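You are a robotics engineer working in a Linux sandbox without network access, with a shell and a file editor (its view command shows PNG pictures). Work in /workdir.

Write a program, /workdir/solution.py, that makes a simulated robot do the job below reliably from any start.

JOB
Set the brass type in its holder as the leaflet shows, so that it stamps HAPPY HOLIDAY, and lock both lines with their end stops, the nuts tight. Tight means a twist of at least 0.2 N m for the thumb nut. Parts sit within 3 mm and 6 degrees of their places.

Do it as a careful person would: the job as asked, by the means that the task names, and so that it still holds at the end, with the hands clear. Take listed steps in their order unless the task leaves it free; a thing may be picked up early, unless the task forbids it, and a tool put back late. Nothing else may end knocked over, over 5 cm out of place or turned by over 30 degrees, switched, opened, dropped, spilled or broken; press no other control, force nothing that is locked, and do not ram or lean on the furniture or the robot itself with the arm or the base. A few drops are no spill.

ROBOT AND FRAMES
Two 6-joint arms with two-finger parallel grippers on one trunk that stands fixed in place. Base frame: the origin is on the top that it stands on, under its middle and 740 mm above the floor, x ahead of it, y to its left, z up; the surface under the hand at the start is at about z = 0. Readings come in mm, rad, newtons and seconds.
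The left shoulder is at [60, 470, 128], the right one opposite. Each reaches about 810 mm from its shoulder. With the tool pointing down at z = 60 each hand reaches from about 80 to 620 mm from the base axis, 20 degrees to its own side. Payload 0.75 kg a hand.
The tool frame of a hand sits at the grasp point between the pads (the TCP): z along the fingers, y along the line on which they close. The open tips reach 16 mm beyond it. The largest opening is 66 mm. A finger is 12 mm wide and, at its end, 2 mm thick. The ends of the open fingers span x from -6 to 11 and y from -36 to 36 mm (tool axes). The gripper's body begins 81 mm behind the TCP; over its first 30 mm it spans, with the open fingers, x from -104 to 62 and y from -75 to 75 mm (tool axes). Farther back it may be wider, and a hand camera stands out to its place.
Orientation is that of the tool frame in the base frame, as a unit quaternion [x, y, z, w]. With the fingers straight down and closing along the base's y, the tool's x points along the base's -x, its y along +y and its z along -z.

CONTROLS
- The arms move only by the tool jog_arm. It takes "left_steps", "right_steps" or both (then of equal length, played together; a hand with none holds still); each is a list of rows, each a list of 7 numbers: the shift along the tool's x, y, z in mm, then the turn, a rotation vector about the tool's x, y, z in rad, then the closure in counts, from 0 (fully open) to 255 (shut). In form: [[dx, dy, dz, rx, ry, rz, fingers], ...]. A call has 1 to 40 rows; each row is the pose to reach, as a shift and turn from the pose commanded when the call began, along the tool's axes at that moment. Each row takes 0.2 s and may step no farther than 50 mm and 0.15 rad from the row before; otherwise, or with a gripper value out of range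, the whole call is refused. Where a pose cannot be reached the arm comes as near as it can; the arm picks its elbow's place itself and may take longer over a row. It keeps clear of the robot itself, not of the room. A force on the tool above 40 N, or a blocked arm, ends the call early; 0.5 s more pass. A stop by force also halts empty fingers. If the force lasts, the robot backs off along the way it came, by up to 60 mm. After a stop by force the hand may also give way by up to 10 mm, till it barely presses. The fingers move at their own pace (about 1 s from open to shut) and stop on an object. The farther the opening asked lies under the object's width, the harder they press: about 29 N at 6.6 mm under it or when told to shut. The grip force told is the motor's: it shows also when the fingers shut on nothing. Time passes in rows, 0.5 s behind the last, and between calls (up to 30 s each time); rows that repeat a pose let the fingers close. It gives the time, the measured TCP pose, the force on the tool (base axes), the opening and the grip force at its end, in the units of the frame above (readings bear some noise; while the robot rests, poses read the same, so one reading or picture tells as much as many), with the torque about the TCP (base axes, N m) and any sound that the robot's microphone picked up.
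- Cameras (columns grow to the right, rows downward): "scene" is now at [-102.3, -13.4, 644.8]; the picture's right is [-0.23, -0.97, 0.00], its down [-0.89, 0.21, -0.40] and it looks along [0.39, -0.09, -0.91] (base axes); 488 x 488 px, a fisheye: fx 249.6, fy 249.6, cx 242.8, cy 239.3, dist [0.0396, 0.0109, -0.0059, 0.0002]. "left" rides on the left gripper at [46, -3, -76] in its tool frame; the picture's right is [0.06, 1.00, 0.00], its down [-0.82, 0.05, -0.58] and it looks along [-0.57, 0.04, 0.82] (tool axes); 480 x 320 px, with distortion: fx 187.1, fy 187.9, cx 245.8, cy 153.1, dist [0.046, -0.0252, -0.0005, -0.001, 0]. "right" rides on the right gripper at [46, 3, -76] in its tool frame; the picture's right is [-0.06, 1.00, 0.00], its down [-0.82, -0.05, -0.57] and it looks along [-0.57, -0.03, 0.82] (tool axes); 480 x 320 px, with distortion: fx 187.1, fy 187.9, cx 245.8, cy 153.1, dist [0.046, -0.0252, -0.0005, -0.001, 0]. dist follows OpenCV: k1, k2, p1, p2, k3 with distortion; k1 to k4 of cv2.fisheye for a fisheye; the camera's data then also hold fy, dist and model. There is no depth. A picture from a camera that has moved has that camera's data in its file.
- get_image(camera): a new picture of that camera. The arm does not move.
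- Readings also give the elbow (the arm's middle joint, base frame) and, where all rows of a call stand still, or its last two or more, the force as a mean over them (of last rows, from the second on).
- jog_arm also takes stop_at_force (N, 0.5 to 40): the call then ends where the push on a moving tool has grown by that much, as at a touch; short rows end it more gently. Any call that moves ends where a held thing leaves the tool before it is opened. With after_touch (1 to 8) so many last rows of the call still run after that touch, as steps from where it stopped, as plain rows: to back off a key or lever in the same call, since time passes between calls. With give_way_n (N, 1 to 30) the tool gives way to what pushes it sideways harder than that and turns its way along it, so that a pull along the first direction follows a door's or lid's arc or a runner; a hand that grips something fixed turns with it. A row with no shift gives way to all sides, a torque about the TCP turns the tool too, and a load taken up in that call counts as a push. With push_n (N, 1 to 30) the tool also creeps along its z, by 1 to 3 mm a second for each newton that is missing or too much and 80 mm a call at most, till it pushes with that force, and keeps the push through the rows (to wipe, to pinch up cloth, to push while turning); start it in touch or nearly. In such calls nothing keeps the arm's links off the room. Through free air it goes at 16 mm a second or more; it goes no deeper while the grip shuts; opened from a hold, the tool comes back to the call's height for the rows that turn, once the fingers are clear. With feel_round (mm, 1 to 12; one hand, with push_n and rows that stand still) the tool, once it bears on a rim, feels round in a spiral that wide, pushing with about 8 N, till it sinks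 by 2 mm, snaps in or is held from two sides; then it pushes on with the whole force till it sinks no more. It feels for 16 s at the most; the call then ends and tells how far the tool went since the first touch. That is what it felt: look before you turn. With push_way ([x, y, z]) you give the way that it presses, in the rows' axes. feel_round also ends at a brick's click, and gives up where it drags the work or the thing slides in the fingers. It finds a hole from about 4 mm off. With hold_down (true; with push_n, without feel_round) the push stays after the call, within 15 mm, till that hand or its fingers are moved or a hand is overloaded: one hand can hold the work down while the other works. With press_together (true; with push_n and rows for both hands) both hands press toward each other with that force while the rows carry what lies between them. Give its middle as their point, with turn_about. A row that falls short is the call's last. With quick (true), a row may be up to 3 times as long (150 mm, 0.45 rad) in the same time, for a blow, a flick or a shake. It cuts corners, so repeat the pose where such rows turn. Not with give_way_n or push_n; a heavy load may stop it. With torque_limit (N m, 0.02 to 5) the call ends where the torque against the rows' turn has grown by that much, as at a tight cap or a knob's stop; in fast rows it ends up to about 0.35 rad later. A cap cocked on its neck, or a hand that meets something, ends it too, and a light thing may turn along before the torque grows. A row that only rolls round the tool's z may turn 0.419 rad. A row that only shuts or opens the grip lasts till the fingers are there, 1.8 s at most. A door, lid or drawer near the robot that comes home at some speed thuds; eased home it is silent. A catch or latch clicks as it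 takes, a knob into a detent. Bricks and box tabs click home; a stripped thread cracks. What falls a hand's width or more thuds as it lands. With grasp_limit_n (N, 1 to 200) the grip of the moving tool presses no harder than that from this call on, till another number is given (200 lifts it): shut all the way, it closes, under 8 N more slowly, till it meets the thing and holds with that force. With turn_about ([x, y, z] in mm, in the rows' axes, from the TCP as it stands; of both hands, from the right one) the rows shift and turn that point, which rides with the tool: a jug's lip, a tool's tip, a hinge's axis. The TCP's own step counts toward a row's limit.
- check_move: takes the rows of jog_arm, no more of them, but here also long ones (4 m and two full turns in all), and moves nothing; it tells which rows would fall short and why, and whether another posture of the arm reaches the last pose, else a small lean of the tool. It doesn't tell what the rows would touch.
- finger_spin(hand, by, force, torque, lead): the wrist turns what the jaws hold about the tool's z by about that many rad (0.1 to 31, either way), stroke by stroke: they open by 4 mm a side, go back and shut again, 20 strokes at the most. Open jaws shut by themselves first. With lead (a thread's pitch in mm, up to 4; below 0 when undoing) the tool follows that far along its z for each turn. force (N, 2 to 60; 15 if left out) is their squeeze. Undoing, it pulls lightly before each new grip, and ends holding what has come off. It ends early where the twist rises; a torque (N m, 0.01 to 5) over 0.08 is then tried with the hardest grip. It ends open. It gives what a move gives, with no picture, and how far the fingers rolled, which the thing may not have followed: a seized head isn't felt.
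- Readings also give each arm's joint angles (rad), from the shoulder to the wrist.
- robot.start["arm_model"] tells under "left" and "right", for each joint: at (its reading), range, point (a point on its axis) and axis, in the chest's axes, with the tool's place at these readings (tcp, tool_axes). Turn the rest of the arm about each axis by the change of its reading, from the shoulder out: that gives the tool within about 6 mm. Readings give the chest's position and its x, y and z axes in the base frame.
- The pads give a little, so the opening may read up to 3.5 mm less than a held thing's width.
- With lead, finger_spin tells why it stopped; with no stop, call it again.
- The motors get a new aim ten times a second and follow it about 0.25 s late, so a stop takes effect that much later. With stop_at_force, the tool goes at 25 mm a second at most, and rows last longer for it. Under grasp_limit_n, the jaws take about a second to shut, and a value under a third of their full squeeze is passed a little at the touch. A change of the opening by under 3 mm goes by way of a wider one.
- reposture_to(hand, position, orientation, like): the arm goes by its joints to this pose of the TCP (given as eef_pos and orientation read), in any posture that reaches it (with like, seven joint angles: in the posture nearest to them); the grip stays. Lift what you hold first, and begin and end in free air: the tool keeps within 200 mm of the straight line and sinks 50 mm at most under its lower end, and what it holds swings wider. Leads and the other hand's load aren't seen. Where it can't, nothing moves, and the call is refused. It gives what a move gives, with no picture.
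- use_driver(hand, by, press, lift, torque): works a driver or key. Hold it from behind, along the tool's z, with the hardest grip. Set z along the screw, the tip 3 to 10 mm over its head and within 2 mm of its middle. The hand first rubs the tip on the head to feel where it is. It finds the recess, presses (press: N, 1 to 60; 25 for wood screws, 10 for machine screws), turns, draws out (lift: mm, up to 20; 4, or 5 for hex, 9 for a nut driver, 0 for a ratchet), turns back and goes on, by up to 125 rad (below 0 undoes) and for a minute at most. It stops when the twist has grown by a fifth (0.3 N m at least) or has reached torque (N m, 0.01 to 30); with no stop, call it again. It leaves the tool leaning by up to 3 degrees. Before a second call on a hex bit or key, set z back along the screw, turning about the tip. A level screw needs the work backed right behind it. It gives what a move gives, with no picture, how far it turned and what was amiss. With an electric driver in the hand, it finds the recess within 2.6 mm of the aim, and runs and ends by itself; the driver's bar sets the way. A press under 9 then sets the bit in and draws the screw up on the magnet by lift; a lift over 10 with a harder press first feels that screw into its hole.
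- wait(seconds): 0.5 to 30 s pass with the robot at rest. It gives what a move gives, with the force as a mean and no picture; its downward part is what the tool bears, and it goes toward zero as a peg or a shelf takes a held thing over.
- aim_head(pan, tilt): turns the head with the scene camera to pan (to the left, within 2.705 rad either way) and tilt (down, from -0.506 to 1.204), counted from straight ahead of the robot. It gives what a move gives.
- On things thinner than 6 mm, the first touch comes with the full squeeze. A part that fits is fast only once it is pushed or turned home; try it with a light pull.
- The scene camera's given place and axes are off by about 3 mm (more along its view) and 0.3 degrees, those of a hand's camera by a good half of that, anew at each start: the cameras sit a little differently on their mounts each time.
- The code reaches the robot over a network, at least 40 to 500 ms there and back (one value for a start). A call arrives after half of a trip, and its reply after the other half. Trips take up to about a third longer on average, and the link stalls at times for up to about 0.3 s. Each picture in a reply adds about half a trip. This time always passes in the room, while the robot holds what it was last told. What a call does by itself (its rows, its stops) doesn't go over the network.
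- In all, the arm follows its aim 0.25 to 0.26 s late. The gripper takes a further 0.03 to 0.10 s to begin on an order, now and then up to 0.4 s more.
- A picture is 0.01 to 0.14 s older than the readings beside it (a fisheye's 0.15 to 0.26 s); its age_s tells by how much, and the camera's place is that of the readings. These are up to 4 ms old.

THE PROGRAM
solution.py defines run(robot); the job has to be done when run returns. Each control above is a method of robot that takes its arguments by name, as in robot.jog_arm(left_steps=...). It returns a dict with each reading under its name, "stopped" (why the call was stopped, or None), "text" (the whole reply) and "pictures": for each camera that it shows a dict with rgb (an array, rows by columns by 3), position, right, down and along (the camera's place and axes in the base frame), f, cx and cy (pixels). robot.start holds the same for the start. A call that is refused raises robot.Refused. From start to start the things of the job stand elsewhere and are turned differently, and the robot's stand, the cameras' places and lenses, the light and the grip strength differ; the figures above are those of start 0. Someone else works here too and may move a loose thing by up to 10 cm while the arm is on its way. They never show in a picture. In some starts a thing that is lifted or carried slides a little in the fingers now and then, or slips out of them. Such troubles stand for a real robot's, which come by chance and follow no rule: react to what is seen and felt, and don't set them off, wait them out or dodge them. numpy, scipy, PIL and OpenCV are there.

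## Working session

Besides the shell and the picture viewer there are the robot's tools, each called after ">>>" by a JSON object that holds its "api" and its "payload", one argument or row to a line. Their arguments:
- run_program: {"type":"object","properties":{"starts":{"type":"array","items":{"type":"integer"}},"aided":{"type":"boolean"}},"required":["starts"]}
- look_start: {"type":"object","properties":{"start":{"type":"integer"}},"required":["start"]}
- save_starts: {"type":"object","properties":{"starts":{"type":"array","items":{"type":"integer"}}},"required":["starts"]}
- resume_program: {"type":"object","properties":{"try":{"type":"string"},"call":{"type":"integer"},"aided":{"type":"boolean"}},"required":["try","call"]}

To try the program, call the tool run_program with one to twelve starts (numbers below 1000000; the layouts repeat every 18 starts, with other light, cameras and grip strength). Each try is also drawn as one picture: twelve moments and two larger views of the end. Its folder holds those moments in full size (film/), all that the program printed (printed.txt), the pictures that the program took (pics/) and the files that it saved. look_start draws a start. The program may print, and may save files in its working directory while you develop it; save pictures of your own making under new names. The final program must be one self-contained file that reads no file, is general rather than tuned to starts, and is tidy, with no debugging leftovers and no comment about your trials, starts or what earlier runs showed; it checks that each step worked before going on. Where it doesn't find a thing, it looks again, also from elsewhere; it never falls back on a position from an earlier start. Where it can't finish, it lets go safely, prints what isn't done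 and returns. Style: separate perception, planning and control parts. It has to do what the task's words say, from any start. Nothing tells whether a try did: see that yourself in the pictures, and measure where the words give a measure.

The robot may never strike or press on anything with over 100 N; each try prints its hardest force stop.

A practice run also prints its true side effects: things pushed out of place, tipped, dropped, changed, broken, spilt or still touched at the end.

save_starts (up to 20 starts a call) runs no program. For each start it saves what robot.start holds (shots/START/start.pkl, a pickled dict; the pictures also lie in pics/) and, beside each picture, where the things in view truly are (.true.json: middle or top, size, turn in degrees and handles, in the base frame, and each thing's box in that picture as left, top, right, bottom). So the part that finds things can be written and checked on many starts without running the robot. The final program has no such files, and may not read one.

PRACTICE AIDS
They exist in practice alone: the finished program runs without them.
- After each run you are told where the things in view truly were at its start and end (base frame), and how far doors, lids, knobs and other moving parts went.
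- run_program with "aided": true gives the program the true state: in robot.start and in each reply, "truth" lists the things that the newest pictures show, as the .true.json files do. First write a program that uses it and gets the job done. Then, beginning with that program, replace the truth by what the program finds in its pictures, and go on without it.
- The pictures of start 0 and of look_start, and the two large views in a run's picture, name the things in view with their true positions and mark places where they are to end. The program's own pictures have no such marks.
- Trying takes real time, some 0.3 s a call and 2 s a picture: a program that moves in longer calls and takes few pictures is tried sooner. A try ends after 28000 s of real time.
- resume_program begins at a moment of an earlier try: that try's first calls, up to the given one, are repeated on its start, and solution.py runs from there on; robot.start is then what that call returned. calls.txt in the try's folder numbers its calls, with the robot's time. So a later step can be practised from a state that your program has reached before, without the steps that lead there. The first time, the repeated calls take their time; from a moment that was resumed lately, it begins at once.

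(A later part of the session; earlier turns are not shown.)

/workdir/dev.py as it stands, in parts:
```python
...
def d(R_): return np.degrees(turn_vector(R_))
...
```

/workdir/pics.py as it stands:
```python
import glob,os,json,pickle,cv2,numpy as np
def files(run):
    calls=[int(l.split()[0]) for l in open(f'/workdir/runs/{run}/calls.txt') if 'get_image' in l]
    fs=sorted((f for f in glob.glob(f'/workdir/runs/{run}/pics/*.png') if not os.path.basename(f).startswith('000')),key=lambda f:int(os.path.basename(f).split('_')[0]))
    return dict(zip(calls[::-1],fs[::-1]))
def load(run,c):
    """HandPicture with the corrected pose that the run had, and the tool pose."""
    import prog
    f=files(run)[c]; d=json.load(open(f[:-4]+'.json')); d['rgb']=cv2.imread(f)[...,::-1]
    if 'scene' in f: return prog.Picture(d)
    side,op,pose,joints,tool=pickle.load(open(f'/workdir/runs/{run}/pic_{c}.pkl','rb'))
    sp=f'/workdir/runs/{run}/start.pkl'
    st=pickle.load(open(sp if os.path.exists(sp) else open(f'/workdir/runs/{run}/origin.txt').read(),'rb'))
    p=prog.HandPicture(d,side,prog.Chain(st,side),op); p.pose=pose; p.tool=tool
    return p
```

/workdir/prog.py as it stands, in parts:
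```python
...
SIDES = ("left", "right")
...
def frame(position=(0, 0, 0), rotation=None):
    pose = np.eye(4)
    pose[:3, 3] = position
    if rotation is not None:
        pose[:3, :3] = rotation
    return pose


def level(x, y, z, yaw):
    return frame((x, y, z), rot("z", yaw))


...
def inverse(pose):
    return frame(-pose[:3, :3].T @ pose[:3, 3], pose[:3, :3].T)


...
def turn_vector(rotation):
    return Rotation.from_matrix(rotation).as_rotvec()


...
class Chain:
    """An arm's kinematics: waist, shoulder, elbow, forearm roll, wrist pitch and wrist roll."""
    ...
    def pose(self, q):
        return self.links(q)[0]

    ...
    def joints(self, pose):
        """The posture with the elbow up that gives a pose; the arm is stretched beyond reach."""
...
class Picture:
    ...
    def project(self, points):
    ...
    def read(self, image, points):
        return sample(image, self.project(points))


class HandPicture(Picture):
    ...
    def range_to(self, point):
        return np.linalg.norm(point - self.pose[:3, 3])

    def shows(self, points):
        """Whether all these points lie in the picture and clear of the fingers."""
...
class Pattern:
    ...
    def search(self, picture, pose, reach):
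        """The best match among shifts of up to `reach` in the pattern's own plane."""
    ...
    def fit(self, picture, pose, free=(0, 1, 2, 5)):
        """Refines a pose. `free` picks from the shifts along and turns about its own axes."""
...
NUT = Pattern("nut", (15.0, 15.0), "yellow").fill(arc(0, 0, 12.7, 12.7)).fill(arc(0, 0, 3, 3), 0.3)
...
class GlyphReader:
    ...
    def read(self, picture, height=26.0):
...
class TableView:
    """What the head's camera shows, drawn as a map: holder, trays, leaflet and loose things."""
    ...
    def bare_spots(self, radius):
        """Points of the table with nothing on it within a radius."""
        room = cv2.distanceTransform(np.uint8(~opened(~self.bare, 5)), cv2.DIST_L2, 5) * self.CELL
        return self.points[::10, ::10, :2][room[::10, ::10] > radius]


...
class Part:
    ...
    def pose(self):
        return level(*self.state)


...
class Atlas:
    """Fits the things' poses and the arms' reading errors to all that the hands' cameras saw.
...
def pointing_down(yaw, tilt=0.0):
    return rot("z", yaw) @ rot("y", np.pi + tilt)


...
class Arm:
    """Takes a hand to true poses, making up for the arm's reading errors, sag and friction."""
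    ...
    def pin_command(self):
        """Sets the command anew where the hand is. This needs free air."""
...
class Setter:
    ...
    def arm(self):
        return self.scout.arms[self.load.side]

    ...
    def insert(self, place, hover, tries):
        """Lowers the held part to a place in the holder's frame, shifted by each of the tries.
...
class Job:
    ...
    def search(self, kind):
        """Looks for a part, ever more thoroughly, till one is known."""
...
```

```bash
cd /workdir; for s in 1 2 4; do echo == $s; grep -E "EXAMINE|blocks|side glyph|MISHAP|pick|TABLE|SURVEY" runs/014_start$s/trace.txt | grep -v "blocks \[\]" | sed -E 's/array//g; s/ +/ /g' | cut -c1-230 | head -48; done
```

```text
== 1
[9 27s] TABLE parts unexplained 20
[80 329s] SURVEY parts **AADEHHILNOPPYYnnss unexplained []
[80 329s] pick left * standing [252.7 441.4 23.1] yaw -3 tilt 0 gap 7 cost 0.0 final
[105 391s] pick left H standing [405.2 316.7 28.2] yaw -103 tilt 0 gap 7 cost 0.0 final
[116 413s] MISHAP the left arm stopped: stopped in row 8 (left hand): the held thing left the tool; the commanded pose is now the measured one
[124 434s] TABLE parts PLnnsNYAAY*EDHPIOs unexplained [('block', ([398., 324.]))]
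[134 479s] pick left H standing [334.5 428.9 28.1] yaw 90 tilt 0 gap 7 cost 0.0 final
[160 544s] pick left A standing [353.1 -94.9 28. ] yaw -91 tilt -24 gap 7 cost 2.0 final
[183 592s] pick left A standing [481.4 58.9 23. ] yaw -31 tilt -12 gap 7 cost 1.0 final
[198 620s] MISHAP the left arm stopped: stopped in row 11 (left hand): the held thing left the tool; the commanded pose is now the measured one
[206 637s] TABLE parts PLnnsNYAY*EDPIOsH unexplained [('block', ([448., 18.]))]
[214 674s] pick right A standing [408.7 -95.2 28.1] yaw -90 tilt 0 gap 7 cost 0.0 relay [160. 0. 23.] yaw 0
[236 734s] pick left A standing [160.4 -0.1 23. ] yaw 0 tilt 0 gap 7 cost 0.0 final
[267 828s] pick left P standing [125.4 135.4 22.7] yaw -97 tilt 0 gap 7 cost 0.0 final
[289 882s] pick left P standing [180.5 352.1 23. ] yaw 102 tilt 0 gap 7 cost 0.0 final
[309 931s] pick right Y standing [ 408.1 -191.2 28.2] yaw -90 tilt 0 gap 7 cost 0.0 relay [200. 40. 23.] yaw 60
[329 989s] pick left Y standing [199.1 41.1 23. ] yaw 60 tilt 0 gap 7 cost 0.0 final
[359 1065s] pick left * standing [454.8 128.3 23.2] yaw 45 tilt 0 gap 7 cost 0.0 final
[386 1129s] pick left H standing [404.7 315.7 26.6] yaw -108 tilt 0 gap 7 cost 0.0 final
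[407 1172s] pick right O standing [ 579.9 -223.5 23. ] yaw 145 tilt 12 gap 7 cost 1.0 relay [260. 80. 23.] yaw 90
[429 1245s] pick left O standing [260.1 81.4 23. ] yaw -90 tilt 0 gap 7 cost 0.0 final
[457 1319s] pick left L standing [294.2 164.1 23. ] yaw 44 tilt 0 gap 2.5 cost 2.0 final
[484 1383s] pick left I standing [167.2 -68.4 22.6] yaw -24 tilt 0 gap 7 cost 0.0 final
[506 1431s] pick left D standing [456.5 342.8 23. ] yaw 158 tilt 0 gap 7 cost 0.0 final
[515 1453s] MISHAP the left arm stopped: stopped in row 12 (left hand): the held thing left the tool; the commanded pose is now the measured one
[522 1467s] TABLE parts nnsNYEsn unexplained [('block', ([560., 340.])), ('stop', ([-107., -603.]))]
[541 1537s] TABLE parts nnsNYEsnn unexplained []
[683 2228s] MISHAP no route for the right hand
[683 2228s] MISHAP no route for the left hand
[698 2304s] MISHAP the left arm stopped: out of reach
[700 2307s] MISHAP the left arm stopped: out of reach
[721 2387s] MISHAP the left arm stopped: out of reach
[724 2405s] MISHAP the left arm stopped: out of reach
[737 2463s] MISHAP the left arm stopped: out of reach
[739 2465s] MISHAP the left arm stopped: out of reach
[751 2507s] MISHAP the right arm stopped: out of reach
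[754 2524s] MISHAP the right arm stopped: out of reach
[757 2530s] MISHAP no way to bring D to its place
[761 2540s] TABLE parts nnsNYEsnn unexplained []
[778 2598s] TABLE parts nnsNYEsnn unexplained []
[920 3281s] MISHAP no route for the right hand
[920 3281s] MISHAP no route for the left hand
[935 3357s] MISHAP the left arm stopped: out of reach
[937 3359s] MISHAP the left arm stopped: out of reach
[958 3439s] MISHAP the left arm stopped: out of reach
[961 3457s] MISHAP the left arm stopped: out of reach
[974 3515s] MISHAP the left arm stopped: out of reach
[976 3518s] MISHAP the left arm stopped: out of reach
== 2
[9 26s] TABLE parts unexplained 20
[61 256s] SURVEY parts **AADEHHIILNOPPYYnnss unexplained []
[61 256s] pick right * standing [457.4 -56.8 22.9] yaw 169 tilt 0 gap 7 cost 0.0 final
[95 335s] pick left H standing [401.1 231.8 28. ] yaw -79 tilt -24 gap 7 cost 2.0 final
[99 354s] pick left H standing [332.3 306.9 28. ] yaw 42 tilt 24 gap 7 cost 2.0 final
[129 425s] pick right A standing [ 337.8 -183.8 28. ] yaw -90 tilt 0 gap 7 cost 0.0 final
[157 489s] pick left P standing [230.1 198.9 23. ] yaw 70 tilt 12 gap 7 cost 1.0 final
[183 558s] pick left P standing [503.3 69.3 22.6] yaw -154 tilt -12 gap 7 cost 1.0 relay [240. 40. 23.] yaw -150
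[205 616s] pick left P standing [240. 41.7 23. ] yaw -150 tilt -12 gap 7 cost 1.0 final
[235 676s] pick right Y standing [ 404.5 -270.8 28. ] yaw 125 tilt 0 gap 7 cost 0.0 relay [240. 40. 23.] yaw 60
[258 736s] pick left Y standing [241.2 39.6 23. ] yaw 60 tilt 0 gap 7 cost 0.0 final
[289 816s] pick left * standing [490.7 272.7 23. ] yaw 51 tilt 0 gap 7 cost 0.0 final
[312 869s] pick left H standing [400.3 231.3 28. ] yaw -79 tilt -24 gap 7 cost 2.0 final
[337 919s] pick right O standing [ 503.8 -156.4 23. ] yaw 129 tilt 0 gap 7 cost 0.0 final
[363 984s] pick left L standing [448.5 286.8 23.1] yaw -132 tilt -12 gap 7 cost 2.5 final
[392 1057s] pick right I standing [ 189.2 -219. 23.2] yaw -161 tilt 0 gap 7 cost 0.0 final
[404 1091s] MISHAP the right arm stopped: stopped in row 10 (right hand): the held thing left the tool; the commanded pose is now the measured one
[412 1106s] TABLE parts EsNAYIDnns unexplained [('block', ([ 230., -314.]))]
[425 1166s] pick right I standing [ 337.6 -279. 28. ] yaw 114 tilt 0 gap 7 cost 0.0 final
[432 1189s] TABLE parts EsNAYDnnsn unexplained []
[605 2052s] MISHAP no route for the right hand
[605 2052s] MISHAP no route for the left hand
[668 2355s] MISHAP the left arm stopped: out of reach
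[670 2357s] MISHAP the left arm stopped: out of reach
[673 2363s] MISHAP the right arm stopped: out of reach
[675 2365s] MISHAP the right arm stopped: out of reach
[679 2383s] MISHAP the left arm stopped: out of reach
[684 2412s] MISHAP the right arm stopped: out of reach
[688 2432s] MISHAP the left arm stopped: out of reach
[691 2442s] MISHAP the right arm stopped: out of reach
[694 2453s] MISHAP the left arm stopped: out of reach
[696 2455s] MISHAP the left arm stopped: out of reach
[701 2472s] MISHAP the right arm stopped: out of reach
[703 2474s] MISHAP the right arm stopped: out of reach
[706 2478s] MISHAP no way to bring I to its place
[710 2487s] TABLE parts EsNAYDnnsn unexplained []
[724 2540s] TABLE parts EsNAYDnnsn unexplained []
[803 2970s] blocks [('[623.8 196.6 15. ] yaw -77', ([15.3 , 10.49]))]
[809 2996s] EXAMINE [623.82 196.56 23. -1.34] []
[901 3412s] MISHAP no route for the right hand
[901 3412s] MISHAP no route for the left hand
[964 3714s] MISHAP the left arm stopped: out of reach
[966 3717s] MISHAP the left arm stopped: out of reach
[969 3723s] MISHAP the right arm stopped: out of reach
[971 3725s] MISHAP the right arm stopped: out of reach
[975 3743s] MISHAP the left arm stopped: out of reach
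[980 3772s] MISHAP the right arm stopped: out of reach
[984 3792s] MISHAP the left arm stopped: out of reach
== 4
[9 27s] TABLE parts unexplained 21
[80 355s] MISHAP the right arm stopped: out of reach
[83 370s] MISHAP the right arm stopped: out of reach
[86 384s] MISHAP the right arm stopped: out of reach
[91 403s] SURVEY parts **AADEHHILLNPPYYnnnss unexplained [('stop', ([ 140., -595.]))]
[91 403s] pick left * standing [337.7 592.9 23. ] yaw 5 tilt 0 gap 7 cost 0.0 final
[118 462s] pick left H standing [335.2 502.1 28. ] yaw 80 tilt 0 gap 7 cost 0.0 final
[148 536s] pick left A standing [359.6 -36.6 28. ] yaw -114 tilt -12 gap 7 cost 1.0 final
[177 591s] pick left P standing [ 97.4 289.5 23. ] yaw 156 tilt 0 gap 7 cost 0.0 final
[198 641s] pick left P standing [470.8 141.7 23. ] yaw 167 tilt 0 gap 7 cost 0.0 final
[224 696s] pick right Y standing [ 321.1 -126.2 28. ] yaw -114 tilt 0 gap 7 cost 0.0 relay [200. 60. 23.] yaw 90
[249 766s] pick left Y standing [199. 62.6 23. ] yaw 90 tilt 0 gap 7 cost 0.0 final
[261 802s] MISHAP Y is not between the fingers as it should be
[268 820s] TABLE parts HELIYAN*nDnnss unexplained [('block', ([180., -24.])), ('stop', ([ 140., -599.]))]
[276 845s] pick left Y standing [184.4 -27.3 23. ] yaw 89 tilt 12 gap 7 cost 1.0 final
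[301 904s] pick left * standing [435.4 97.3 23. ] yaw -35 tilt 0 gap 7 cost 0.0 final
[325 960s] pick left H standing [375.4 397.3 27.9] yaw -99 tilt 0 gap 7 cost 0.0 final
[353 1021s] TABLE parts ELIYANnDnnss unexplained [('stop', ([ 140., -598.])), ('stop', ([-139., -572.]))]
[478 1586s] MISHAP no route for the right hand
[478 1586s] MISHAP no route for the left hand
[479 1592s] MISHAP the left arm stopped: out of reach
[481 1594s] MISHAP the left arm stopped: out of reach
[503 1687s] MISHAP the left arm stopped: out of reach
[506 1705s] MISHAP the left arm stopped: out of reach
[524 1788s] MISHAP the left arm stopped: out of reach
[526 1790s] MISHAP the left arm stopped: out of reach
[550 1870s] MISHAP the right arm stopped: out of reach
[557 1901s] MISHAP the right arm stopped: out of reach
[560 1906s] MISHAP no way to bring O to its place
[564 1916s] TABLE parts LIYANDnnssIn unexplained [('stop', ([ 141., -597.]))]
[576 1952s] TABLE parts LIYANDnnssIn unexplained [('stop', ([ 140., -595.]))]
[701 2519s] MISHAP no route for the right hand
[701 2519s] MISHAP no route for the left hand
[702 2523s] MISHAP the left arm stopped: out of reach
[704 2525s] MISHAP the left arm stopped: out of reach
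[726 2617s] MISHAP the left arm stopped: out of reach
[729 2635s] MISHAP the left arm stopped: out of reach
[747 2718s] MISHAP the left arm stopped: out of reach
[749 2721s] MISHAP the left arm stopped: out of reach
[773 2800s] MISHAP the right arm stopped: out of reach
[780 2831s] MISHAP the right arm stopped: out of reach
[783 2836s] MISHAP no way to bring O to its place
[787 2845s] TABLE parts LIYANDnnssIn unexplained [('stop', ([ 139., -596.]))]
[799 2880s] TABLE parts LIYANDnnssIn unexplained [('stop', ([ 140., -598.]))]
[924 3446s] MISHAP no route for the right hand
[924 3446s] MISHAP no route for the left hand
[925 3451s] MISHAP the left arm stopped: out of reach
[927 3453s] MISHAP the left arm stopped: out of reach
```

```bash
cd /workdir; nproc; free -g | head -2; grep -rl "fall short" runs/*/ 2>/dev/null | head; grep -rh "fall short" runs/*/printed.txt | cut -c1-500 | head -8; grep -E "MISHAP|pick|REPLY|TABLE|SURVEY" runs/014_start7/trace.txt | sed -E 's/array//g; s/ +/ /g' | cut -c1-200 | head -40
```

```text
2
               total        used        free      shared  buff/cache   available
Mem:               3           0           3           0           0           3
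runs/006_start4/printed.txt
runs/006_start9/printed.txt
runs/008_start9/solution.py
check [75, 0, 20] {'stopped': None, 'text': "left hand would fall short: row 1 (row 1: the arm would meet the robot's body; short by 44.0 mm and 0.0 rad; no clear posture reaches the last pose from here)", 'left hand would fall short': "row 1 (row 1: the arm would meet the robot's body; short by 44.0 mm and 0.0 rad; no clear posture reaches the last pose from here)"}
check [600, -100, 20] {'stopped': None, 'text': 'left hand would fall short: row 1 (row 1: the arm is stretched; short by 204.0 mm and 0.0 rad; no clear posture reaches the last pose from here)', 'left hand would fall short': 'row 1 (row 1: the arm is stretched; short by 204.0 mm and 0.0 rad; no clear posture reaches the last pose from here)'}
check [75, 0, 20] {'stopped': None, 'text': "left hand would fall short: row 1 (row 1: the arm would meet the robot's body; short by 44.0 mm and 0.0 rad; no clear posture reaches the last pose from here)", 'left hand would fall short': "row 1 (row 1: the arm would meet the robot's body; short by 44.0 mm and 0.0 rad; no clear posture reaches the last pose from here)"}
check [600, -100, 20] {'stopped': None, 'text': 'left hand would fall short: row 1 (row 1: the arm is stretched; short by 202.0 mm and 0.0 rad; no clear posture reaches the last pose from here)', 'left hand would fall short': 'row 1 (row 1: the arm is stretched; short by 202.0 mm and 0.0 rad; no clear posture reaches the last pose from here)'}
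[9 25s] TABLE parts unexplained 21
[67 279s] SURVEY parts **AADEHHILNOPPYYnnss unexplained [('stop', ([-129., 581.]))]
[67 279s] pick left * standing [404. 545. 23.] yaw -55 tilt 0 gap 7 cost 0.0 final
[88 334s] pick left H standing [382.1 446.7 28. ] yaw 70 tilt 0 gap 7 cost 0.0 final
[115 400s] pick right A standing [ 249.5 -141. 23.1] yaw 138 tilt 0 gap 7 cost 0.0 relay [240. 60. 23.] yaw 60
[139 457s] pick left A standing [241. 58.8 23. ] yaw 60 tilt 0 gap 7 cost 0.0 final
[166 524s] pick left P standing [465.7 185.4 23. ] yaw -172 tilt 0 gap 7 cost 0.0 final
[191 575s] pick left P standing [202.8 468.4 23. ] yaw 103 tilt 24 gap 7 cost 2.0 final
[192 580s] MISHAP the left arm stopped: out of reach
[197 590s] TABLE parts LIDsn*NYYOAHPEs unexplained [('block', ([ 176., -158.]))]
[210 646s] pick left P standing [202.6 468.5 23. ] yaw 103 tilt 24 gap 2.5 cost 4.0 final
[213 664s] MISHAP the left arm stopped: out of reach
[218 674s] TABLE parts LIDsn*NYYOAHPEsn unexplained [('stop', ([-140., -570.]))]
[226 710s] pick left P standing [202.4 468.4 23. ] yaw 103 tilt 0 gap 7 cost 0.0 relay [200. 100. 23.] yaw 30
[232 728s] MISHAP the left arm stopped: out of reach
[239 741s] TABLE parts LIDsn*NYYOAHPEsn unexplained []
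[247 777s] pick left P standing [202.4 468.5 23. ] yaw 102 tilt 0 gap 7 cost 0.0 relay [220. 240. 23.] yaw 30
[253 796s] MISHAP the left arm stopped: out of reach
[260 808s] TABLE parts LIDsn*NYYOAHPEsn unexplained [('stop', ([-137., -573.]))]
[268 844s] pick left P standing [202.2 468.4 23. ] yaw 102 tilt 0 gap 4 cost 0.9 relay [480. 200. 23.] yaw 0
[274 864s] MISHAP the left arm stopped: out of reach
[281 876s] TABLE parts LIDsn*NYYOAHPEsn unexplained []
[289 912s] pick left P standing [202.2 468.5 23. ] yaw 102 tilt 0 gap 7 cost 0.0 relay [480. 120. 23.] yaw 0
[295 930s] MISHAP the left arm stopped: out of reach
[302 943s] TABLE parts LIDsn*NYYOAHPEsn unexplained [('stop', ([-140., -571.]))]
[310 980s] pick left P standing [202.2 468.4 23.1] yaw 102 tilt 0 gap 7 cost 0.0 relay [260. 200. 23.] yaw 30
[316 998s] MISHAP the left arm stopped: out of reach
[323 1010s] TABLE parts LIDsn*NYYOAHPEsn unexplained []
[331 1046s] pick left P standing [202.2 468.4 23.1] yaw 102 tilt 0 gap 7 cost 0.0 relay [200. 100. 23.] yaw 30
[337 1065s] MISHAP the left arm stopped: out of reach
[344 1078s] TABLE parts LIDsn*NYYOAHPEsn unexplained []
[352 1113s] pick left P standing [202.1 468.4 23.1] yaw 102 tilt 0 gap 7 cost 0.0 relay [220. 240. 23.] yaw 30
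[358 1132s] MISHAP the left arm stopped: out of reach
[365 1144s] TABLE parts LIDsn*NYYOAHPEsn unexplained [('stop', ([-119., 608.]))]
[373 1180s] pick left P standing [202.1 468.5 23.1] yaw 102 tilt 0 gap 4 cost 0.9 relay [480. 180. 23.] yaw 0
[379 1199s] MISHAP the left arm stopped: out of reach
[386 1212s] TABLE parts LIDsn*NYYOAHPEsn unexplained []
[394 1248s] pick left P standing [202.1 468.4 23.1] yaw 102 tilt 0 gap 7 cost 0.0 relay [480. 120. 23.] yaw 0
[400 1266s] MISHAP the left arm stopped: out of reach
[407 1278s] TABLE parts LIDsn*NYYOAHPEsn unexplained []
```

```bash
cd /workdir; for s in 1 4; do echo == $s; grep -n -B12 -m1 "no way there" runs/014_start$s/printed.txt | cut -c1-250 | tail -5; tail -32 runs/014_start$s/trace.txt | grep -v "^  *\^" | cut -c1-200 | tail -22; done; python3 - <<'E'
import pickle,numpy as np
st=pickle.load(open('/workdir/runs/014_start7/start.pkl','rb'))
print(st['arm_model']['left']['range'])
E
```

```text
== 1
2-Setback: the left arm stopped: stopped in row 11 (left hand): the held thing left the tool; the commanded pose is now the measured one
3-Setback: the left arm stopped: stopped in row 12 (left hand): the held thing left the tool; the commanded pose is now the measured one
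4-Setback: no way to bring D to its place
5-Setback: no way to bring D to its place
6:Setback: it found no way there; nothing moved
    ~~~~~~~~~~~~~~~^^
  File "/workdir/prog.py", line 1977, in free_hands
    arm.rise()
    ~~~~~~~~^^
  File "/workdir/prog.py", line 1442, in rise
    self.pin_command()
    ~~~~~~~~~~~~~~~~^^
  File "/workdir/prog.py", line 1368, in pin_command
    self._note(self.robot.reposture_to(
               ~~~~~~~~~~~~~~~~~~~~~~~^
        hand=self.side, position=pose[:3, 3].tolist(),
        orientation=Rotation.from_matrix(pose[:3, :3]).as_quat().tolist(),
        like=np.insert(aim * self.chain.signs, 2, 0).tolist()))
  File "/workdir/dev.py", line 16, in call
    rep = f(**kw); s.t = rep.get('time_s', s.t); s.last = rep
    return self._answer()
           ~~~~~~~~~~~~^^
Refused: it found no way there; nothing moved

== 4
2-Setback: no way to bring O to its place
3-Setback: no way to bring O to its place
4-Setback: no way to bring O to its place
5-Setback: no way to bring O to its place
6:Setback: it found no way there; nothing moved
    ~~~~~~~~~~~~~~~^^
  File "/workdir/prog.py", line 1977, in free_hands
    arm.rise()
    ~~~~~~~~^^
  File "/workdir/prog.py", line 1442, in rise
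    self.pin_command()
    ~~~~~~~~~~~~~~~~^^
  File "/workdir/prog.py", line 1368, in pin_command
    self._note(self.robot.reposture_to(
               ~~~~~~~~~~~~~~~~~~~~~~~^
        hand=self.side, position=pose[:3, 3].tolist(),
        orientation=Rotation.from_matrix(pose[:3, :3]).as_quat().tolist(),
        like=np.insert(aim * self.chain.signs, 2, 0).tolist()))
  File "/workdir/dev.py", line 16, in call
    rep = f(**kw); s.t = rep.get('time_s', s.t); s.last = rep
    return self._answer()
           ~~~~~~~~~~~~^^
Refused: it found no way there; nothing moved

[[-3.05433, 3.05433], [-1.81514, 1.22173], [0.0, 0.0], [0.03491, 3.10669], [-3.05433, 3.05433], [-1.8326, 2.19911], [-3.05433, 3.05433]]
```

```bash
cd /workdir; cat solution.py; cp solution.py solution_dev.py; cat > x_check.py <<'E'
import sys,pickle,itertools,re,time
sys.path.insert(0,'/workdir')
from prog import *
def run(robot):
    import os
    start=int(os.getcwd().split('start')[-1])
    side='left'; ch=Chain(robot.start,side)
    A=Atlas({s:Chain(robot.start,s) for s in SIDES}); arm=Arm(robot,side,A); arm.pin_command()
    def check(poses):
        rows=[]; 
        for p in poses:
            s=inverse(arm.command)@p; rows.append([*s[:3,3].tolist(),*turn_vector(s[:3,:3]).tolist(),0])
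        try: return robot.check_move(left_steps=rows)['text']
        except robot.Refused as e: return 'REFUSED '+str(e)
    def via(goal):
        a=ch.joints(arm.command); b=ch.joints(goal)
        return [ch.pose(a+t*(b-a)) for t in (.34,.67,1)]
    out=[]; t0=time.time()
    if start==0:
        cases=[('own',az,z,yaw,tilt) for az in (0,-90) for z in (26,85,200) for yaw in range(-150,180,50) for tilt in (-36,-20,0,20,36)]
    else:
        cases=[('post',az,z,yaw,tilt) for az in (0,45,90) for z in (26,85,170) for yaw in range(-150,180,50) for tilt in (-24,0,24)]
    for kind,az,z,yaw,tilt in cases:
        c=ch.shoulder[:2] if kind=='own' else np.zeros(2)
        u=np.array([np.cos(np.radians(az)),np.sin(np.radians(az))])
        base=np.radians(az) if kind=='own' else np.radians(-80)
        R=pointing_down(base+np.radians(yaw),np.radians(tilt))
        o=frame((*(c+u*(330 if kind=='own' else 260)),z),R); i=frame((*(c+u*50),z),R)
        txt=check(via(o)+[i]); out.append((kind,az,z,yaw,tilt,o,i,txt))
        if len(out)%30==1: print(kind,az,z,yaw,tilt,txt[:200],'%.0f'%(time.time()-t0))
    pickle.dump((out,robot.start),open('check.pkl','wb'))
E
echo 'import sys; sys.path.insert(0,"/workdir")
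from x_check import run' > solution.py; python3 -c "import x_check"
```

```text
import sys
sys.path.insert(0, '/workdir')
from dev import run
```

>>> {"api": "run_program", "payload": {
  "starts": [0,1],
  "aided": true
}}

```text
start 0: the program ran to its end; ended at 52 s after 211 calls; force stops 0; side effects: none; picture: runs/015_start0/film.png
truly, at the start (base frame, mm): brass star type middle [408.0, -264.0, 12.0], turned -48.0 degrees; brass type letter h middle [292.0, 277.0, 17.0], turned -44.0 degrees; brass type letter a middle [207.0, -121.0, 17.0], turned -91.0 degrees; brass type letter p middle [259.0, 367.0, 17.0], turned -12.0 degrees; brass type letter p middle [370.0, 155.0, 12.0], turned -92.0 degrees; brass type letter y middle [206.0, -217.0, 17.0], turned -91.0 degrees; brass star type middle [207.0, 469.0, 12.0], turned 166.0 degrees; brass type letter h middle [132.0, 325.0, 12.0], turned 146.0 degrees; brass type letter o middle [368.0, -116.0, 12.0], turned 147.0 degrees; brass type letter l middle [371.0, 74.0, 12.0], turned -29.0 degrees; brass type letter i middle [20.0, -237.0, 12.0], turned 15.0 degrees; brass type letter d middle [143.0, 19.0, 12.0], turned -94.0 degrees; brass type letter a middle [263.0, -122.0, 17.0], turned -91.0 degrees; brass type letter y middle [262.0, -218.0, 17.0], turned -91.0 degrees; end stop middle [-48.0, 94.0, 5.0], turned 48.0 degrees; end stop middle [-53.0, -105.0, 5.0], turned 21.0 degrees
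truly, at the end (base frame, mm): brass star type middle [408.0, -264.0, 12.0], turned -48.0 degrees; brass type letter h middle [292.0, 277.0, 17.0], turned -44.0 degrees; brass type letter a middle [207.0, -121.0, 17.0], turned -91.0 degrees; brass type letter p middle [259.0, 367.0, 17.0], turned -12.0 degrees; brass type letter p middle [370.0, 155.0, 12.0], turned -92.0 degrees; brass type letter y middle [206.0, -217.0, 17.0], turned -91.0 degrees; brass star type middle [207.0, 469.0, 12.0], turned 166.0 degrees; brass type letter h middle [132.0, 325.0, 12.0], turned 146.0 degrees; brass type letter o middle [368.0, -116.0, 12.0], turned 147.0 degrees; brass type letter l middle [371.0, 74.0, 12.0], turned -29.0 degrees; brass type letter i middle [20.0, -237.0, 12.0], turned 15.0 degrees; brass type letter d middle [143.0, 19.0, 12.0], turned -94.0 degrees; brass type letter a middle [263.0, -122.0, 17.0], turned -91.0 degrees; brass type letter y middle [262.0, -218.0, 17.0], turned -91.0 degrees; end stop middle [-48.0, 94.0, 5.0], turned 48.0 degrees; end stop middle [-53.0, -105.0, 5.0], turned 21.0 degrees
own 0 26 -150 -36 left hand would fall short: row 4 (row 4: the arm would meet the robot's body; short by 87.0 mm and 0.0 rad; no clear posture reaches the last pose from here) 1
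own 0 26 150 -36 left hand would fall short: row 4 (row 4: the arm would meet the robot's body; short by 86.0 mm and 0.0 rad; no clear posture reaches the last pose from here) 20
own 0 85 100 -36 left hand would fall short: row 4 (row 4: the arm would meet the robot's body; short by 102.0 mm and 0.0 rad; no clear posture reaches the last pose from here) 39
own 0 200 50 -36 left hand would fall short: row 4 (row 4: the arm would meet the robot's body; short by 42.0 mm and 0.0 rad; another posture of the arm reaches the last pose) 56
own -90 26 0 -36 left hand would fall short: row 4 (row 4: the arm would meet the robot's body; short by 160.0 mm and 0.0 rad; no clear posture reaches the last pose from here) 75
own -90 85 -50 -36 left hand would fall short: row 4 (row 4: the arm would meet the robot's body; short by 111.0 mm and 0.0 rad; no clear posture reaches the last pose from here) 96
own -90 200 -100 -36 left hand would fall short: row 3, 4 (row 3: joint 6 at its end (1 is at the shoulder); short by 22.0 mm and 1.222 rad; another posture of the arm reaches the last pose) 115

start 1: the program ran to its end; ended at 46 s after 190 calls; force stops 0; side effects: none; picture: runs/015_start1/film.png
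truly, at the start (base frame, mm): brass star type middle [453.0, 134.0, 12.0], turned -134.0 degrees; brass type letter h middle [401.0, 322.0, 17.0], turned 77.0 degrees; brass type letter a middle [354.0, -91.0, 17.0], turned -89.0 degrees; brass type letter p middle [176.0, 355.0, 12.0], turned 103.0 degrees; brass type letter p middle [124.0, 138.0, 12.0], turned -97.0 degrees; brass type letter y middle [355.0, -187.0, 17.0], turned -89.0 degrees; brass star type middle [247.0, 444.0, 12.0], turned -2.0 degrees; brass type letter h middle [329.0, 433.0, 17.0], turned -89.0 degrees; brass type letter o middle [583.0, -217.0, 12.0], turned 146.0 degrees; brass type letter l middle [292.0, 168.0, 12.0], turned 43.0 degrees; brass type letter i middle [168.0, -67.0, 12.0], turned -23.0 degrees; brass type letter d middle [452.0, 349.0, 12.0], turned 159.0 degrees; brass type letter a middle [410.0, -90.0, 17.0], turned -89.0 degrees; brass type letter y middle [411.0, -186.0, 17.0], turned -89.0 degrees; end stop middle [155.0, 201.0, 5.0], turned -114.0 degrees; end stop middle [250.0, -6.0, 5.0], turned -126.0 degrees
truly, at the end (base frame, mm): brass star type middle [453.0, 134.0, 12.0], turned -134.0 degrees; brass type letter h middle [401.0, 322.0, 17.0], turned 77.0 degrees; brass type letter a middle [354.0, -91.0, 17.0], turned -89.0 degrees; brass type letter p middle [176.0, 355.0, 12.0], turned 103.0 degrees; brass type letter p middle [124.0, 138.0, 12.0], turned -97.0 degrees; brass type letter y middle [355.0, -187.0, 17.0], turned -89.0 degrees; brass star type middle [247.0, 444.0, 12.0], turned -2.0 degrees; brass type letter h middle [329.0, 433.0, 17.0], turned -89.0 degrees; brass type letter o middle [583.0, -217.0, 12.0], turned 146.0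 degrees; brass type letter l middle [292.0, 168.0, 12.0], turned 43.0 degrees; brass type letter i middle [168.0, -67.0, 12.0], turned -23.0 degrees; brass type letter d middle [452.0, 349.0, 12.0], turned 159.0 degrees; brass type letter a middle [410.0, -90.0, 17.0], turned -89.0 degrees; brass type letter y middle [411.0, -186.0, 17.0], turned -89.0 degrees; end stop middle [155.0, 201.0, 5.0], turned -114.0 degrees; end stop middle [250.0, -6.0, 5.0], turned -126.0 degrees
post 0 26 -150 -24 left hand would fall short: row 3, 4 (row 3: joint 6 at its end (1 is at the shoulder); short by 7.0 mm and 0.349 rad; no clear posture reaches the last pose from here) 1
post 0 85 0 -24 left hand would fall short: row 4 (row 4: the arm would meet the robot's body; short by 33.0 mm and 0.0 rad; no clear posture reaches the last pose from here) 17
post 0 170 150 -24 left hand would fall short: row 4 (row 4: the arm would meet the robot's body; short by 5.0 mm and 0.0 rad; no clear posture reaches the last pose from here; it does with the tool turned by [-0.489, 0 32
post 45 85 -50 -24 every row is in reach 49
post 45 170 100 -24 left hand would fall short: row 4 (row 4: the arm would meet the robot's body; short by 28.0 mm and 0.0 rad; no clear posture reaches the last pose from here; it does with the tool turned by [-0.454,  65
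post 90 85 -100 -24 left hand would fall short: row 4 (row 4: the arm would meet the robot's body; short by 27.0 mm and 0.0 rad; no clear posture reaches the last pose from here) 84
post 90 170 50 -24 left hand would fall short: row 4 (row 4: the arm would meet the robot's body; short by 28.0 mm and 0.0 rad; no clear posture reaches the last pose from here) 103
```

```bash
cd /workdir; cp solution_dev.py solution.py; cat > t25.py <<'E'
import pickle,re,collections
from prog import *
np.set_printoptions(suppress=True,linewidth=200,precision=0)
for run in ('015_start0','015_start1'):
    out,st=pickle.load(open(f'runs/{run}/check.pkl','rb')); ch=Chain(st,'left')
    T=collections.defaultdict(dict)
    for kind,az,z,yaw,tilt,o,i,txt in out:
        m=re.search(r'row 4 \(row 4: (.*?); short by ([\d.]+) mm',txt)
        v='   -' if 'every' in txt else '   ?' if not m else '%3d%s'%(50+float(m.group(2)),'b' if 'body' in m.group(1) else 'j' if 'joint' in m.group(1) else 'x')
        T[(kind,az,z,tilt)][yaw]=v
    for k in sorted(T): print(k,' '.join(T[k][y] for y in sorted(T[k])))
E
python3 t25.py
```

```text
('own', -90, 26, -36)    ?    ? 207b 210b 207b 168b 137b
('own', -90, 26, -20)    ?    ? 191b 199b 183b 169b 143b
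('own', -90, 26, 0)    ?    ? 175b 137b 165b 171b 162b
('own', -90, 26, 20)    ?    ?    ? 122b 149b 175b 221b
('own', -90, 26, 36)    ?    ?    ?    ? 141b 183b 244b
('own', -90, 85, -36)    ?    ? 161b 153b 155b 155b 140b
('own', -90, 85, -20)    ?    ? 155b 125b 146b 153b 138b
('own', -90, 85, 0)    ?    ? 152b 123b 143b 153b 140b
('own', -90, 85, 20)    ?    ?    ? 126b 143b 153b 144b
('own', -90, 85, 36)    ?    ?    ? 129b 146b 155b 167b
('own', -90, 200, -36)    ?    ?  87b    -  91b  54b    -
('own', -90, 200, -20)    ?    ?  64b    -  63b    -    -
('own', -90, 200, 0)    ?    ?    -    -    -    -    -
('own', -90, 200, 20)    ?    ?    -    -    -    -  65b
('own', -90, 200, 36)    ?    ?    ?    -    -  76b  73j
('own', 0, 26, -36) 137b 170b 205b    ? 205b 167b 136b
('own', 0, 26, -20) 145b 170b 180b 196b 183b 168b 143b
('own', 0, 26, 0) 164b 173b 173b 138b 174b 176b 161b
('own', 0, 26, 20) 228b 177b 161b 122b 163b 179b 231b
('own', 0, 26, 36) 250b 193b 151b 122b 152b 194b 251b
('own', 0, 85, -36) 140b 155b 152b 154b 156b 152b 139b
('own', 0, 85, -20) 139b 154b 149b 124b 154b 149b 136b
('own', 0, 85, 0) 140b 151b 148b 123b 151b 149b 137b
('own', 0, 85, 20) 142b 152b 146b 126b 149b 152b 138b
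('own', 0, 85, 36) 174b 152b 146b 129b 148b 156b 167b
('own', 0, 200, -36)    -  56b  87b    -  92b  54b    -
('own', 0, 200, -20)    -    -  65b    -  62b    -    -
('own', 0, 200, 0)    -    -    -    -    -    -    -
('own', 0, 200, 20)  64b    -    -    -    -    -  65b
('own', 0, 200, 36)  81b  74b    -    -    -  76b  73j
('post', 0, 26, -24)    ?  58b  88b 111b 100b 106b 116b
('post', 0, 26, 0)    ? 119b 100b 107b  80b  78b 108b
('post', 0, 26, 24)    ? 186b 120b    ?  75b  68b 101b
('post', 0, 85, -24)    ?    -  63b  83b  72b  68b  84b
('post', 0, 85, 0)    ? 100b  68b  80b    -    -  79b
('post', 0, 85, 24)    ? 156b  94b    ?    ?    -  77b
('post', 0, 170, -24)    ?    -    -    -    -    -  55b
('post', 0, 170, 0)    ?  71b    -    -    -    -    -
('post', 0, 170, 24)    ? 128b  65b    ?    ?    -    -
('post', 45, 26, -24)    ?  85b  63b  93b 114b 107b 100b
('post', 45, 26, 0)    ?  95b 124b 101b 108b  78b  76b
('post', 45, 26, 24)    ? 117b 187b 123b 104b  72b  71b
('post', 45, 85, -24)    ?  61b    -  66b  90b  87b  79b
('post', 45, 85, 0)    ?  63b 102b  74b  83b  63b    -
('post', 45, 85, 24)    ?  87b 159b  96b  78b    -    -
('post', 45, 170, -24)    ?    -    -    -  70b  78b  63b
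('post', 45, 170, 0)    ?  62b    -  57b    -    -    -
('post', 45, 170, 24)    ?  55b 111b  58b    -    -    -
('post', 90, 26, -24)    ? 105b  79b  74b  96b 115b    ?
('post', 90, 26, 0)    ? 105b  94b 126b 105b 108b  80b
('post', 90, 26, 24)    ? 104b 113b 184b 122b 103b    ?
('post', 90, 85, -24)    ?  77b  66b    -  71b 109b    ?
('post', 90, 85, 0)    ?  95b 113b  56b  94b  84b  78b
('post', 90, 85, 24)    ?  96b 108b 150b 100b  76b    -
('post', 90, 170, -24)    ?    -    -    -  78b  88b    ?
('post', 90, 170, 0)    ?  72b 118b  55b  80b    -    -
('post', 90, 170, 24)    ?  96b 133b  93b  67b    -    -
```

```bash
cd /workdir; cat > t26.py <<'E'
import pickle,re,collections
from prog import *
from scipy.optimize import least_squares
np.set_printoptions(suppress=True,linewidth=200,precision=0)
B=[];K=[];free=[]
for run in ('015_start0','015_start1'):
    out,st=pickle.load(open(f'runs/{run}/check.pkl','rb')); ch=Chain(st,'left')
    for kind,az,z,yaw,tilt,o,i,txt in out:
        m=re.search(r'row 4 \(row 4: (.*?); short by ([\d.]+) mm',txt)
        c=ch.shoulder[:2] if kind=='own' else np.zeros(2)
        if m and 'body' in m.group(1):
            u=(o-i)[:3,3]; p=i.copy(); p[:3,3]+=u/np.linalg.norm(u)*float(m.group(2)); p[:2,3]-=c
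            B.append(p);K.append((kind,az,z,yaw,tilt))
B=np.array(B); own=np.array([k[0]=='own' for k in K])
def clear(p,ns,full=False):
    S=p[:4*ns].reshape(ns,4); S=np.vstack([S,S*[1,-1,1,1]]); cy=p[4*ns:].reshape(4,3)
    c=np.einsum('nij,kj->nki',B[:,:3,:3],S[:,:3])+B[:,None,:3,3]
    ds=[]
    for j in range(2):
        x,r,top=np.where(own[:,None],cy[j],cy[2+j]).T
        side=np.hypot(c[...,0]-x[:,None],c[...,1])-r[:,None]; up=c[...,2]-top[:,None]
        ds.append(np.hypot(np.maximum(side,0),np.maximum(up,0))+np.minimum(np.maximum(side,up),0)-S[:,3])
    d=np.concatenate(ds,1)
    return d if full else d.min(1)
best=None; rng=np.random.default_rng(0)
for t in range(25):
    S=np.array([[0,40,0,15],[0,65,-85,25],[55,10,-85,20],[0,0,-150,45],[0,0,-210,40]],float); ns=len(S)
    p0=np.r_[S.ravel(),0,62,150,0,100,15,0,45,60,-5,30,150]; 
    r=least_squares(lambda p:np.r_[clear(p,ns),0.02*(p-p0)],p0+rng.normal(0,12,len(p0)),loss='soft_l1',f_scale=2)
    if best is None or r.cost<best.cost: best=r
p=best.x; e=clear(p,ns); print(p[:4*ns].reshape(ns,4),p[4*ns:].reshape(4,3))
for nm,m in (('own',own),('post',~own)): print(nm,m.sum(),np.percentile(e[m],[0,5,25,50,75,95,100]).round(1).tolist())
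print(collections.Counter(zip(own.tolist(),(clear(p,ns,True).argmin(1)%ns).tolist(),(clear(p,ns,True).argmin(1)//(2*ns)).tolist())))
for k,v in zip(K,e):
    if abs(v)>6: print(k,round(v))
E
python3 t26.py
```

```text
[[   0.   29.   -3.   -4.]
 [ -10.   15.  -65.   -6.]
 [  26.   10.  -86.  -50.]
 [ -78.   -4. -189.  -10.]
 [  -0. -103. -256.   25.]] [[ -0. 130. 206.]
 [ 23. 203.  33.]
 [ -2.  81.  92.]
 [ -9.  58. 234.]]
own 132 [-21.1, -4.7, -0.4, 0.1, 0.4, 4.2, 7.7]
post 114 [-16.7, -10.0, -1.3, -0.0, 1.4, 23.6, 49.7]
Counter({(False, 0, 0): 64, (True, 0, 0): 62, (True, 0, 1): 48, (False, 0, 1): 17, (True, 1, 0): 15, (False, 4, 1): 12, (False, 1, 1): 11, (False, 3, 1): 10, (True, 4, 0): 4, (True, 3, 0): 3})
('own', 0, 85, -150, 20) -17
('own', 0, 85, 0, -20) -12
('own', 0, 85, 0, 36) 8
('own', 0, 85, 50, -20) 7
('own', 0, 85, 150, 20) -21
('own', -90, 85, -50, -36) 6
('own', -90, 85, -50, -20) 7
('own', -90, 85, 0, -20) -11
('own', -90, 85, 0, 36) 7
('own', -90, 85, 150, 20) -15
('post', 0, 26, -100, -24) -9
('post', 0, 26, 0, -24) 8
('post', 0, 26, 50, 24) -8
('post', 0, 26, 100, 24) -10
('post', 0, 26, 150, 0) 7
('post', 0, 85, -100, 0) 29
('post', 0, 170, -100, 0) 19
('post', 0, 170, -100, 24) 50
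('post', 0, 170, 150, -24) -17
('post', 45, 26, -50, -24) -8
('post', 45, 26, 100, 24) -9
('post', 45, 26, 150, 0) -7
('post', 45, 26, 150, 24) -11
('post', 45, 85, -50, 0) 28
('post', 45, 170, -100, 24) -6
('post', 45, 170, -50, 24) 28
('post', 45, 170, 0, 0) -13
('post', 45, 170, 0, 24) -13
('post', 45, 170, 100, -24) 11
('post', 90, 26, -50, -24) -10
('post', 90, 85, -50, 0) 21
('post', 90, 85, -50, 24) 15
('post', 90, 85, 0, 0) -9
('post', 90, 85, 50, -24) -7
('post', 90, 170, -100, 0) -10
('post', 90, 170, -100, 24) 14
('post', 90, 170, -50, 0) 49
('post', 90, 170, -50, 24) 43
('post', 90, 170, 50, 24) -12
('post', 90, 170, 100, -24) 9
```

```bash
cd /workdir; cat > t27.py <<'E'
import pickle,sys,glob
from prog import *
import pics
ims=[]
for run in ('014_start0','014_start4','014_start7','014_start1'):
    c=min(c for c,f in pics.files(run).items() if 'scene' in f)
    p=pics.load(run,c); T=TableView(p)
    im=np.clip(p.read(p.rgb,T.points),0,255).astype(np.uint8)[...,::-1].copy()
    for s in T.bare_spots(42): cv2.circle(im,(int((s[0]+200)/2),int((s[1]+800)/2)),1,(0,0,255),-1)
    for k,ps in T.things: cv2.circle(im,(int((ps[0,3]+200)/2),int((ps[1,3]+800)/2)),8,(255,0,0) if k=='stop' else (0,255,255),1)
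    ims.append(np.ascontiguousarray(im.transpose(1,0,2)[::-1,::-1]))
cv2.imwrite('v/a.png',np.vstack([np.hstack(ims[:2]),np.hstack(ims[2:])]))
E
python3 t27.py
```

```text
(no output)
```

View /workdir/v/a.png

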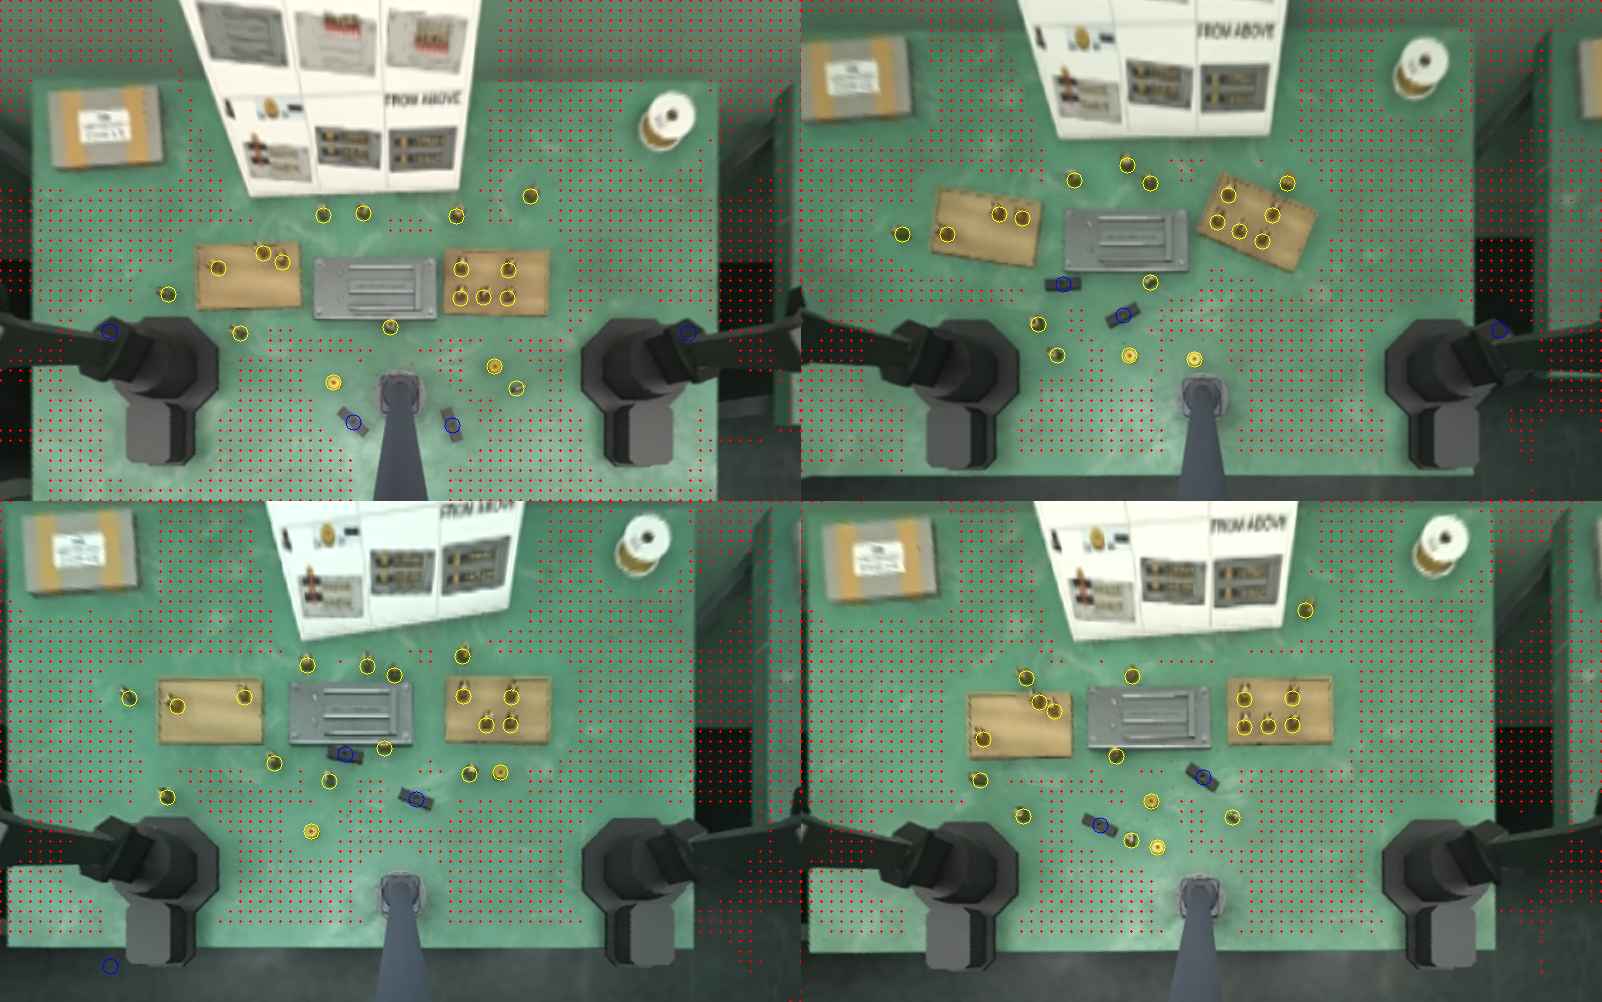

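```bash
cd /workdir
cat > t28.py <<'E'
import pickle,sys,glob
from prog import *
import pics
np.set_printoptions(suppress=True,linewidth=200,precision=2)
ims=[]
for run,pt,c0,c1 in (('014_start4',(436,-173),0,560),('014_start1',(447,13),200,700),('014_start1',(569,338),520,760),('014_start2',(223,-316),410,700)):
    n=0
    for c,f in sorted(pics.files(run).items()):
        if 'scene' in f or not c0<c<c1: continue
        p=pics.load(run,c); P=np.array([*pt,12.])
        if p.range_to(P)<170 and p.shows(P[None]) and n<6:
            pose=level(*pt,12,0); m=NUT.fit(p,NUT.search(p,pose,15).pose,free=(0,1))
            u,v=p.project(P).astype(int); im=cv2.copyMakeBorder(np.uint8(np.clip(p.rgb,0,255))[...,::-1],50,50,50,50,0)[v:v+100,u:u+100]
            im=cv2.resize(im,None,fx=2.6,fy=2.6,interpolation=cv2.INTER_CUBIC); cv2.putText(im,'%s %d %.2f'%(run[-1],c,m.score),(3,14),0,.5,(0,0,255),1); ims.append(im); n+=1
            print(run,c,p.range_to(P).round(),'%.2f'%m.score)
while len(ims)%6: ims.append(ims[0]*0)
cv2.imwrite('v/a.png',np.vstack([np.hstack(ims[i:i+6]) for i in range(0,len(ims),6)]))
E
python3 t28.py
```

```text
014_start1 267 154.0 0.79
014_start1 554 161.0 0.90
014_start1 537 165.0 0.91
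014_start1 607 162.0 0.91
014_start2 425 162.0 0.90
014_start2 546 161.0 0.89
```

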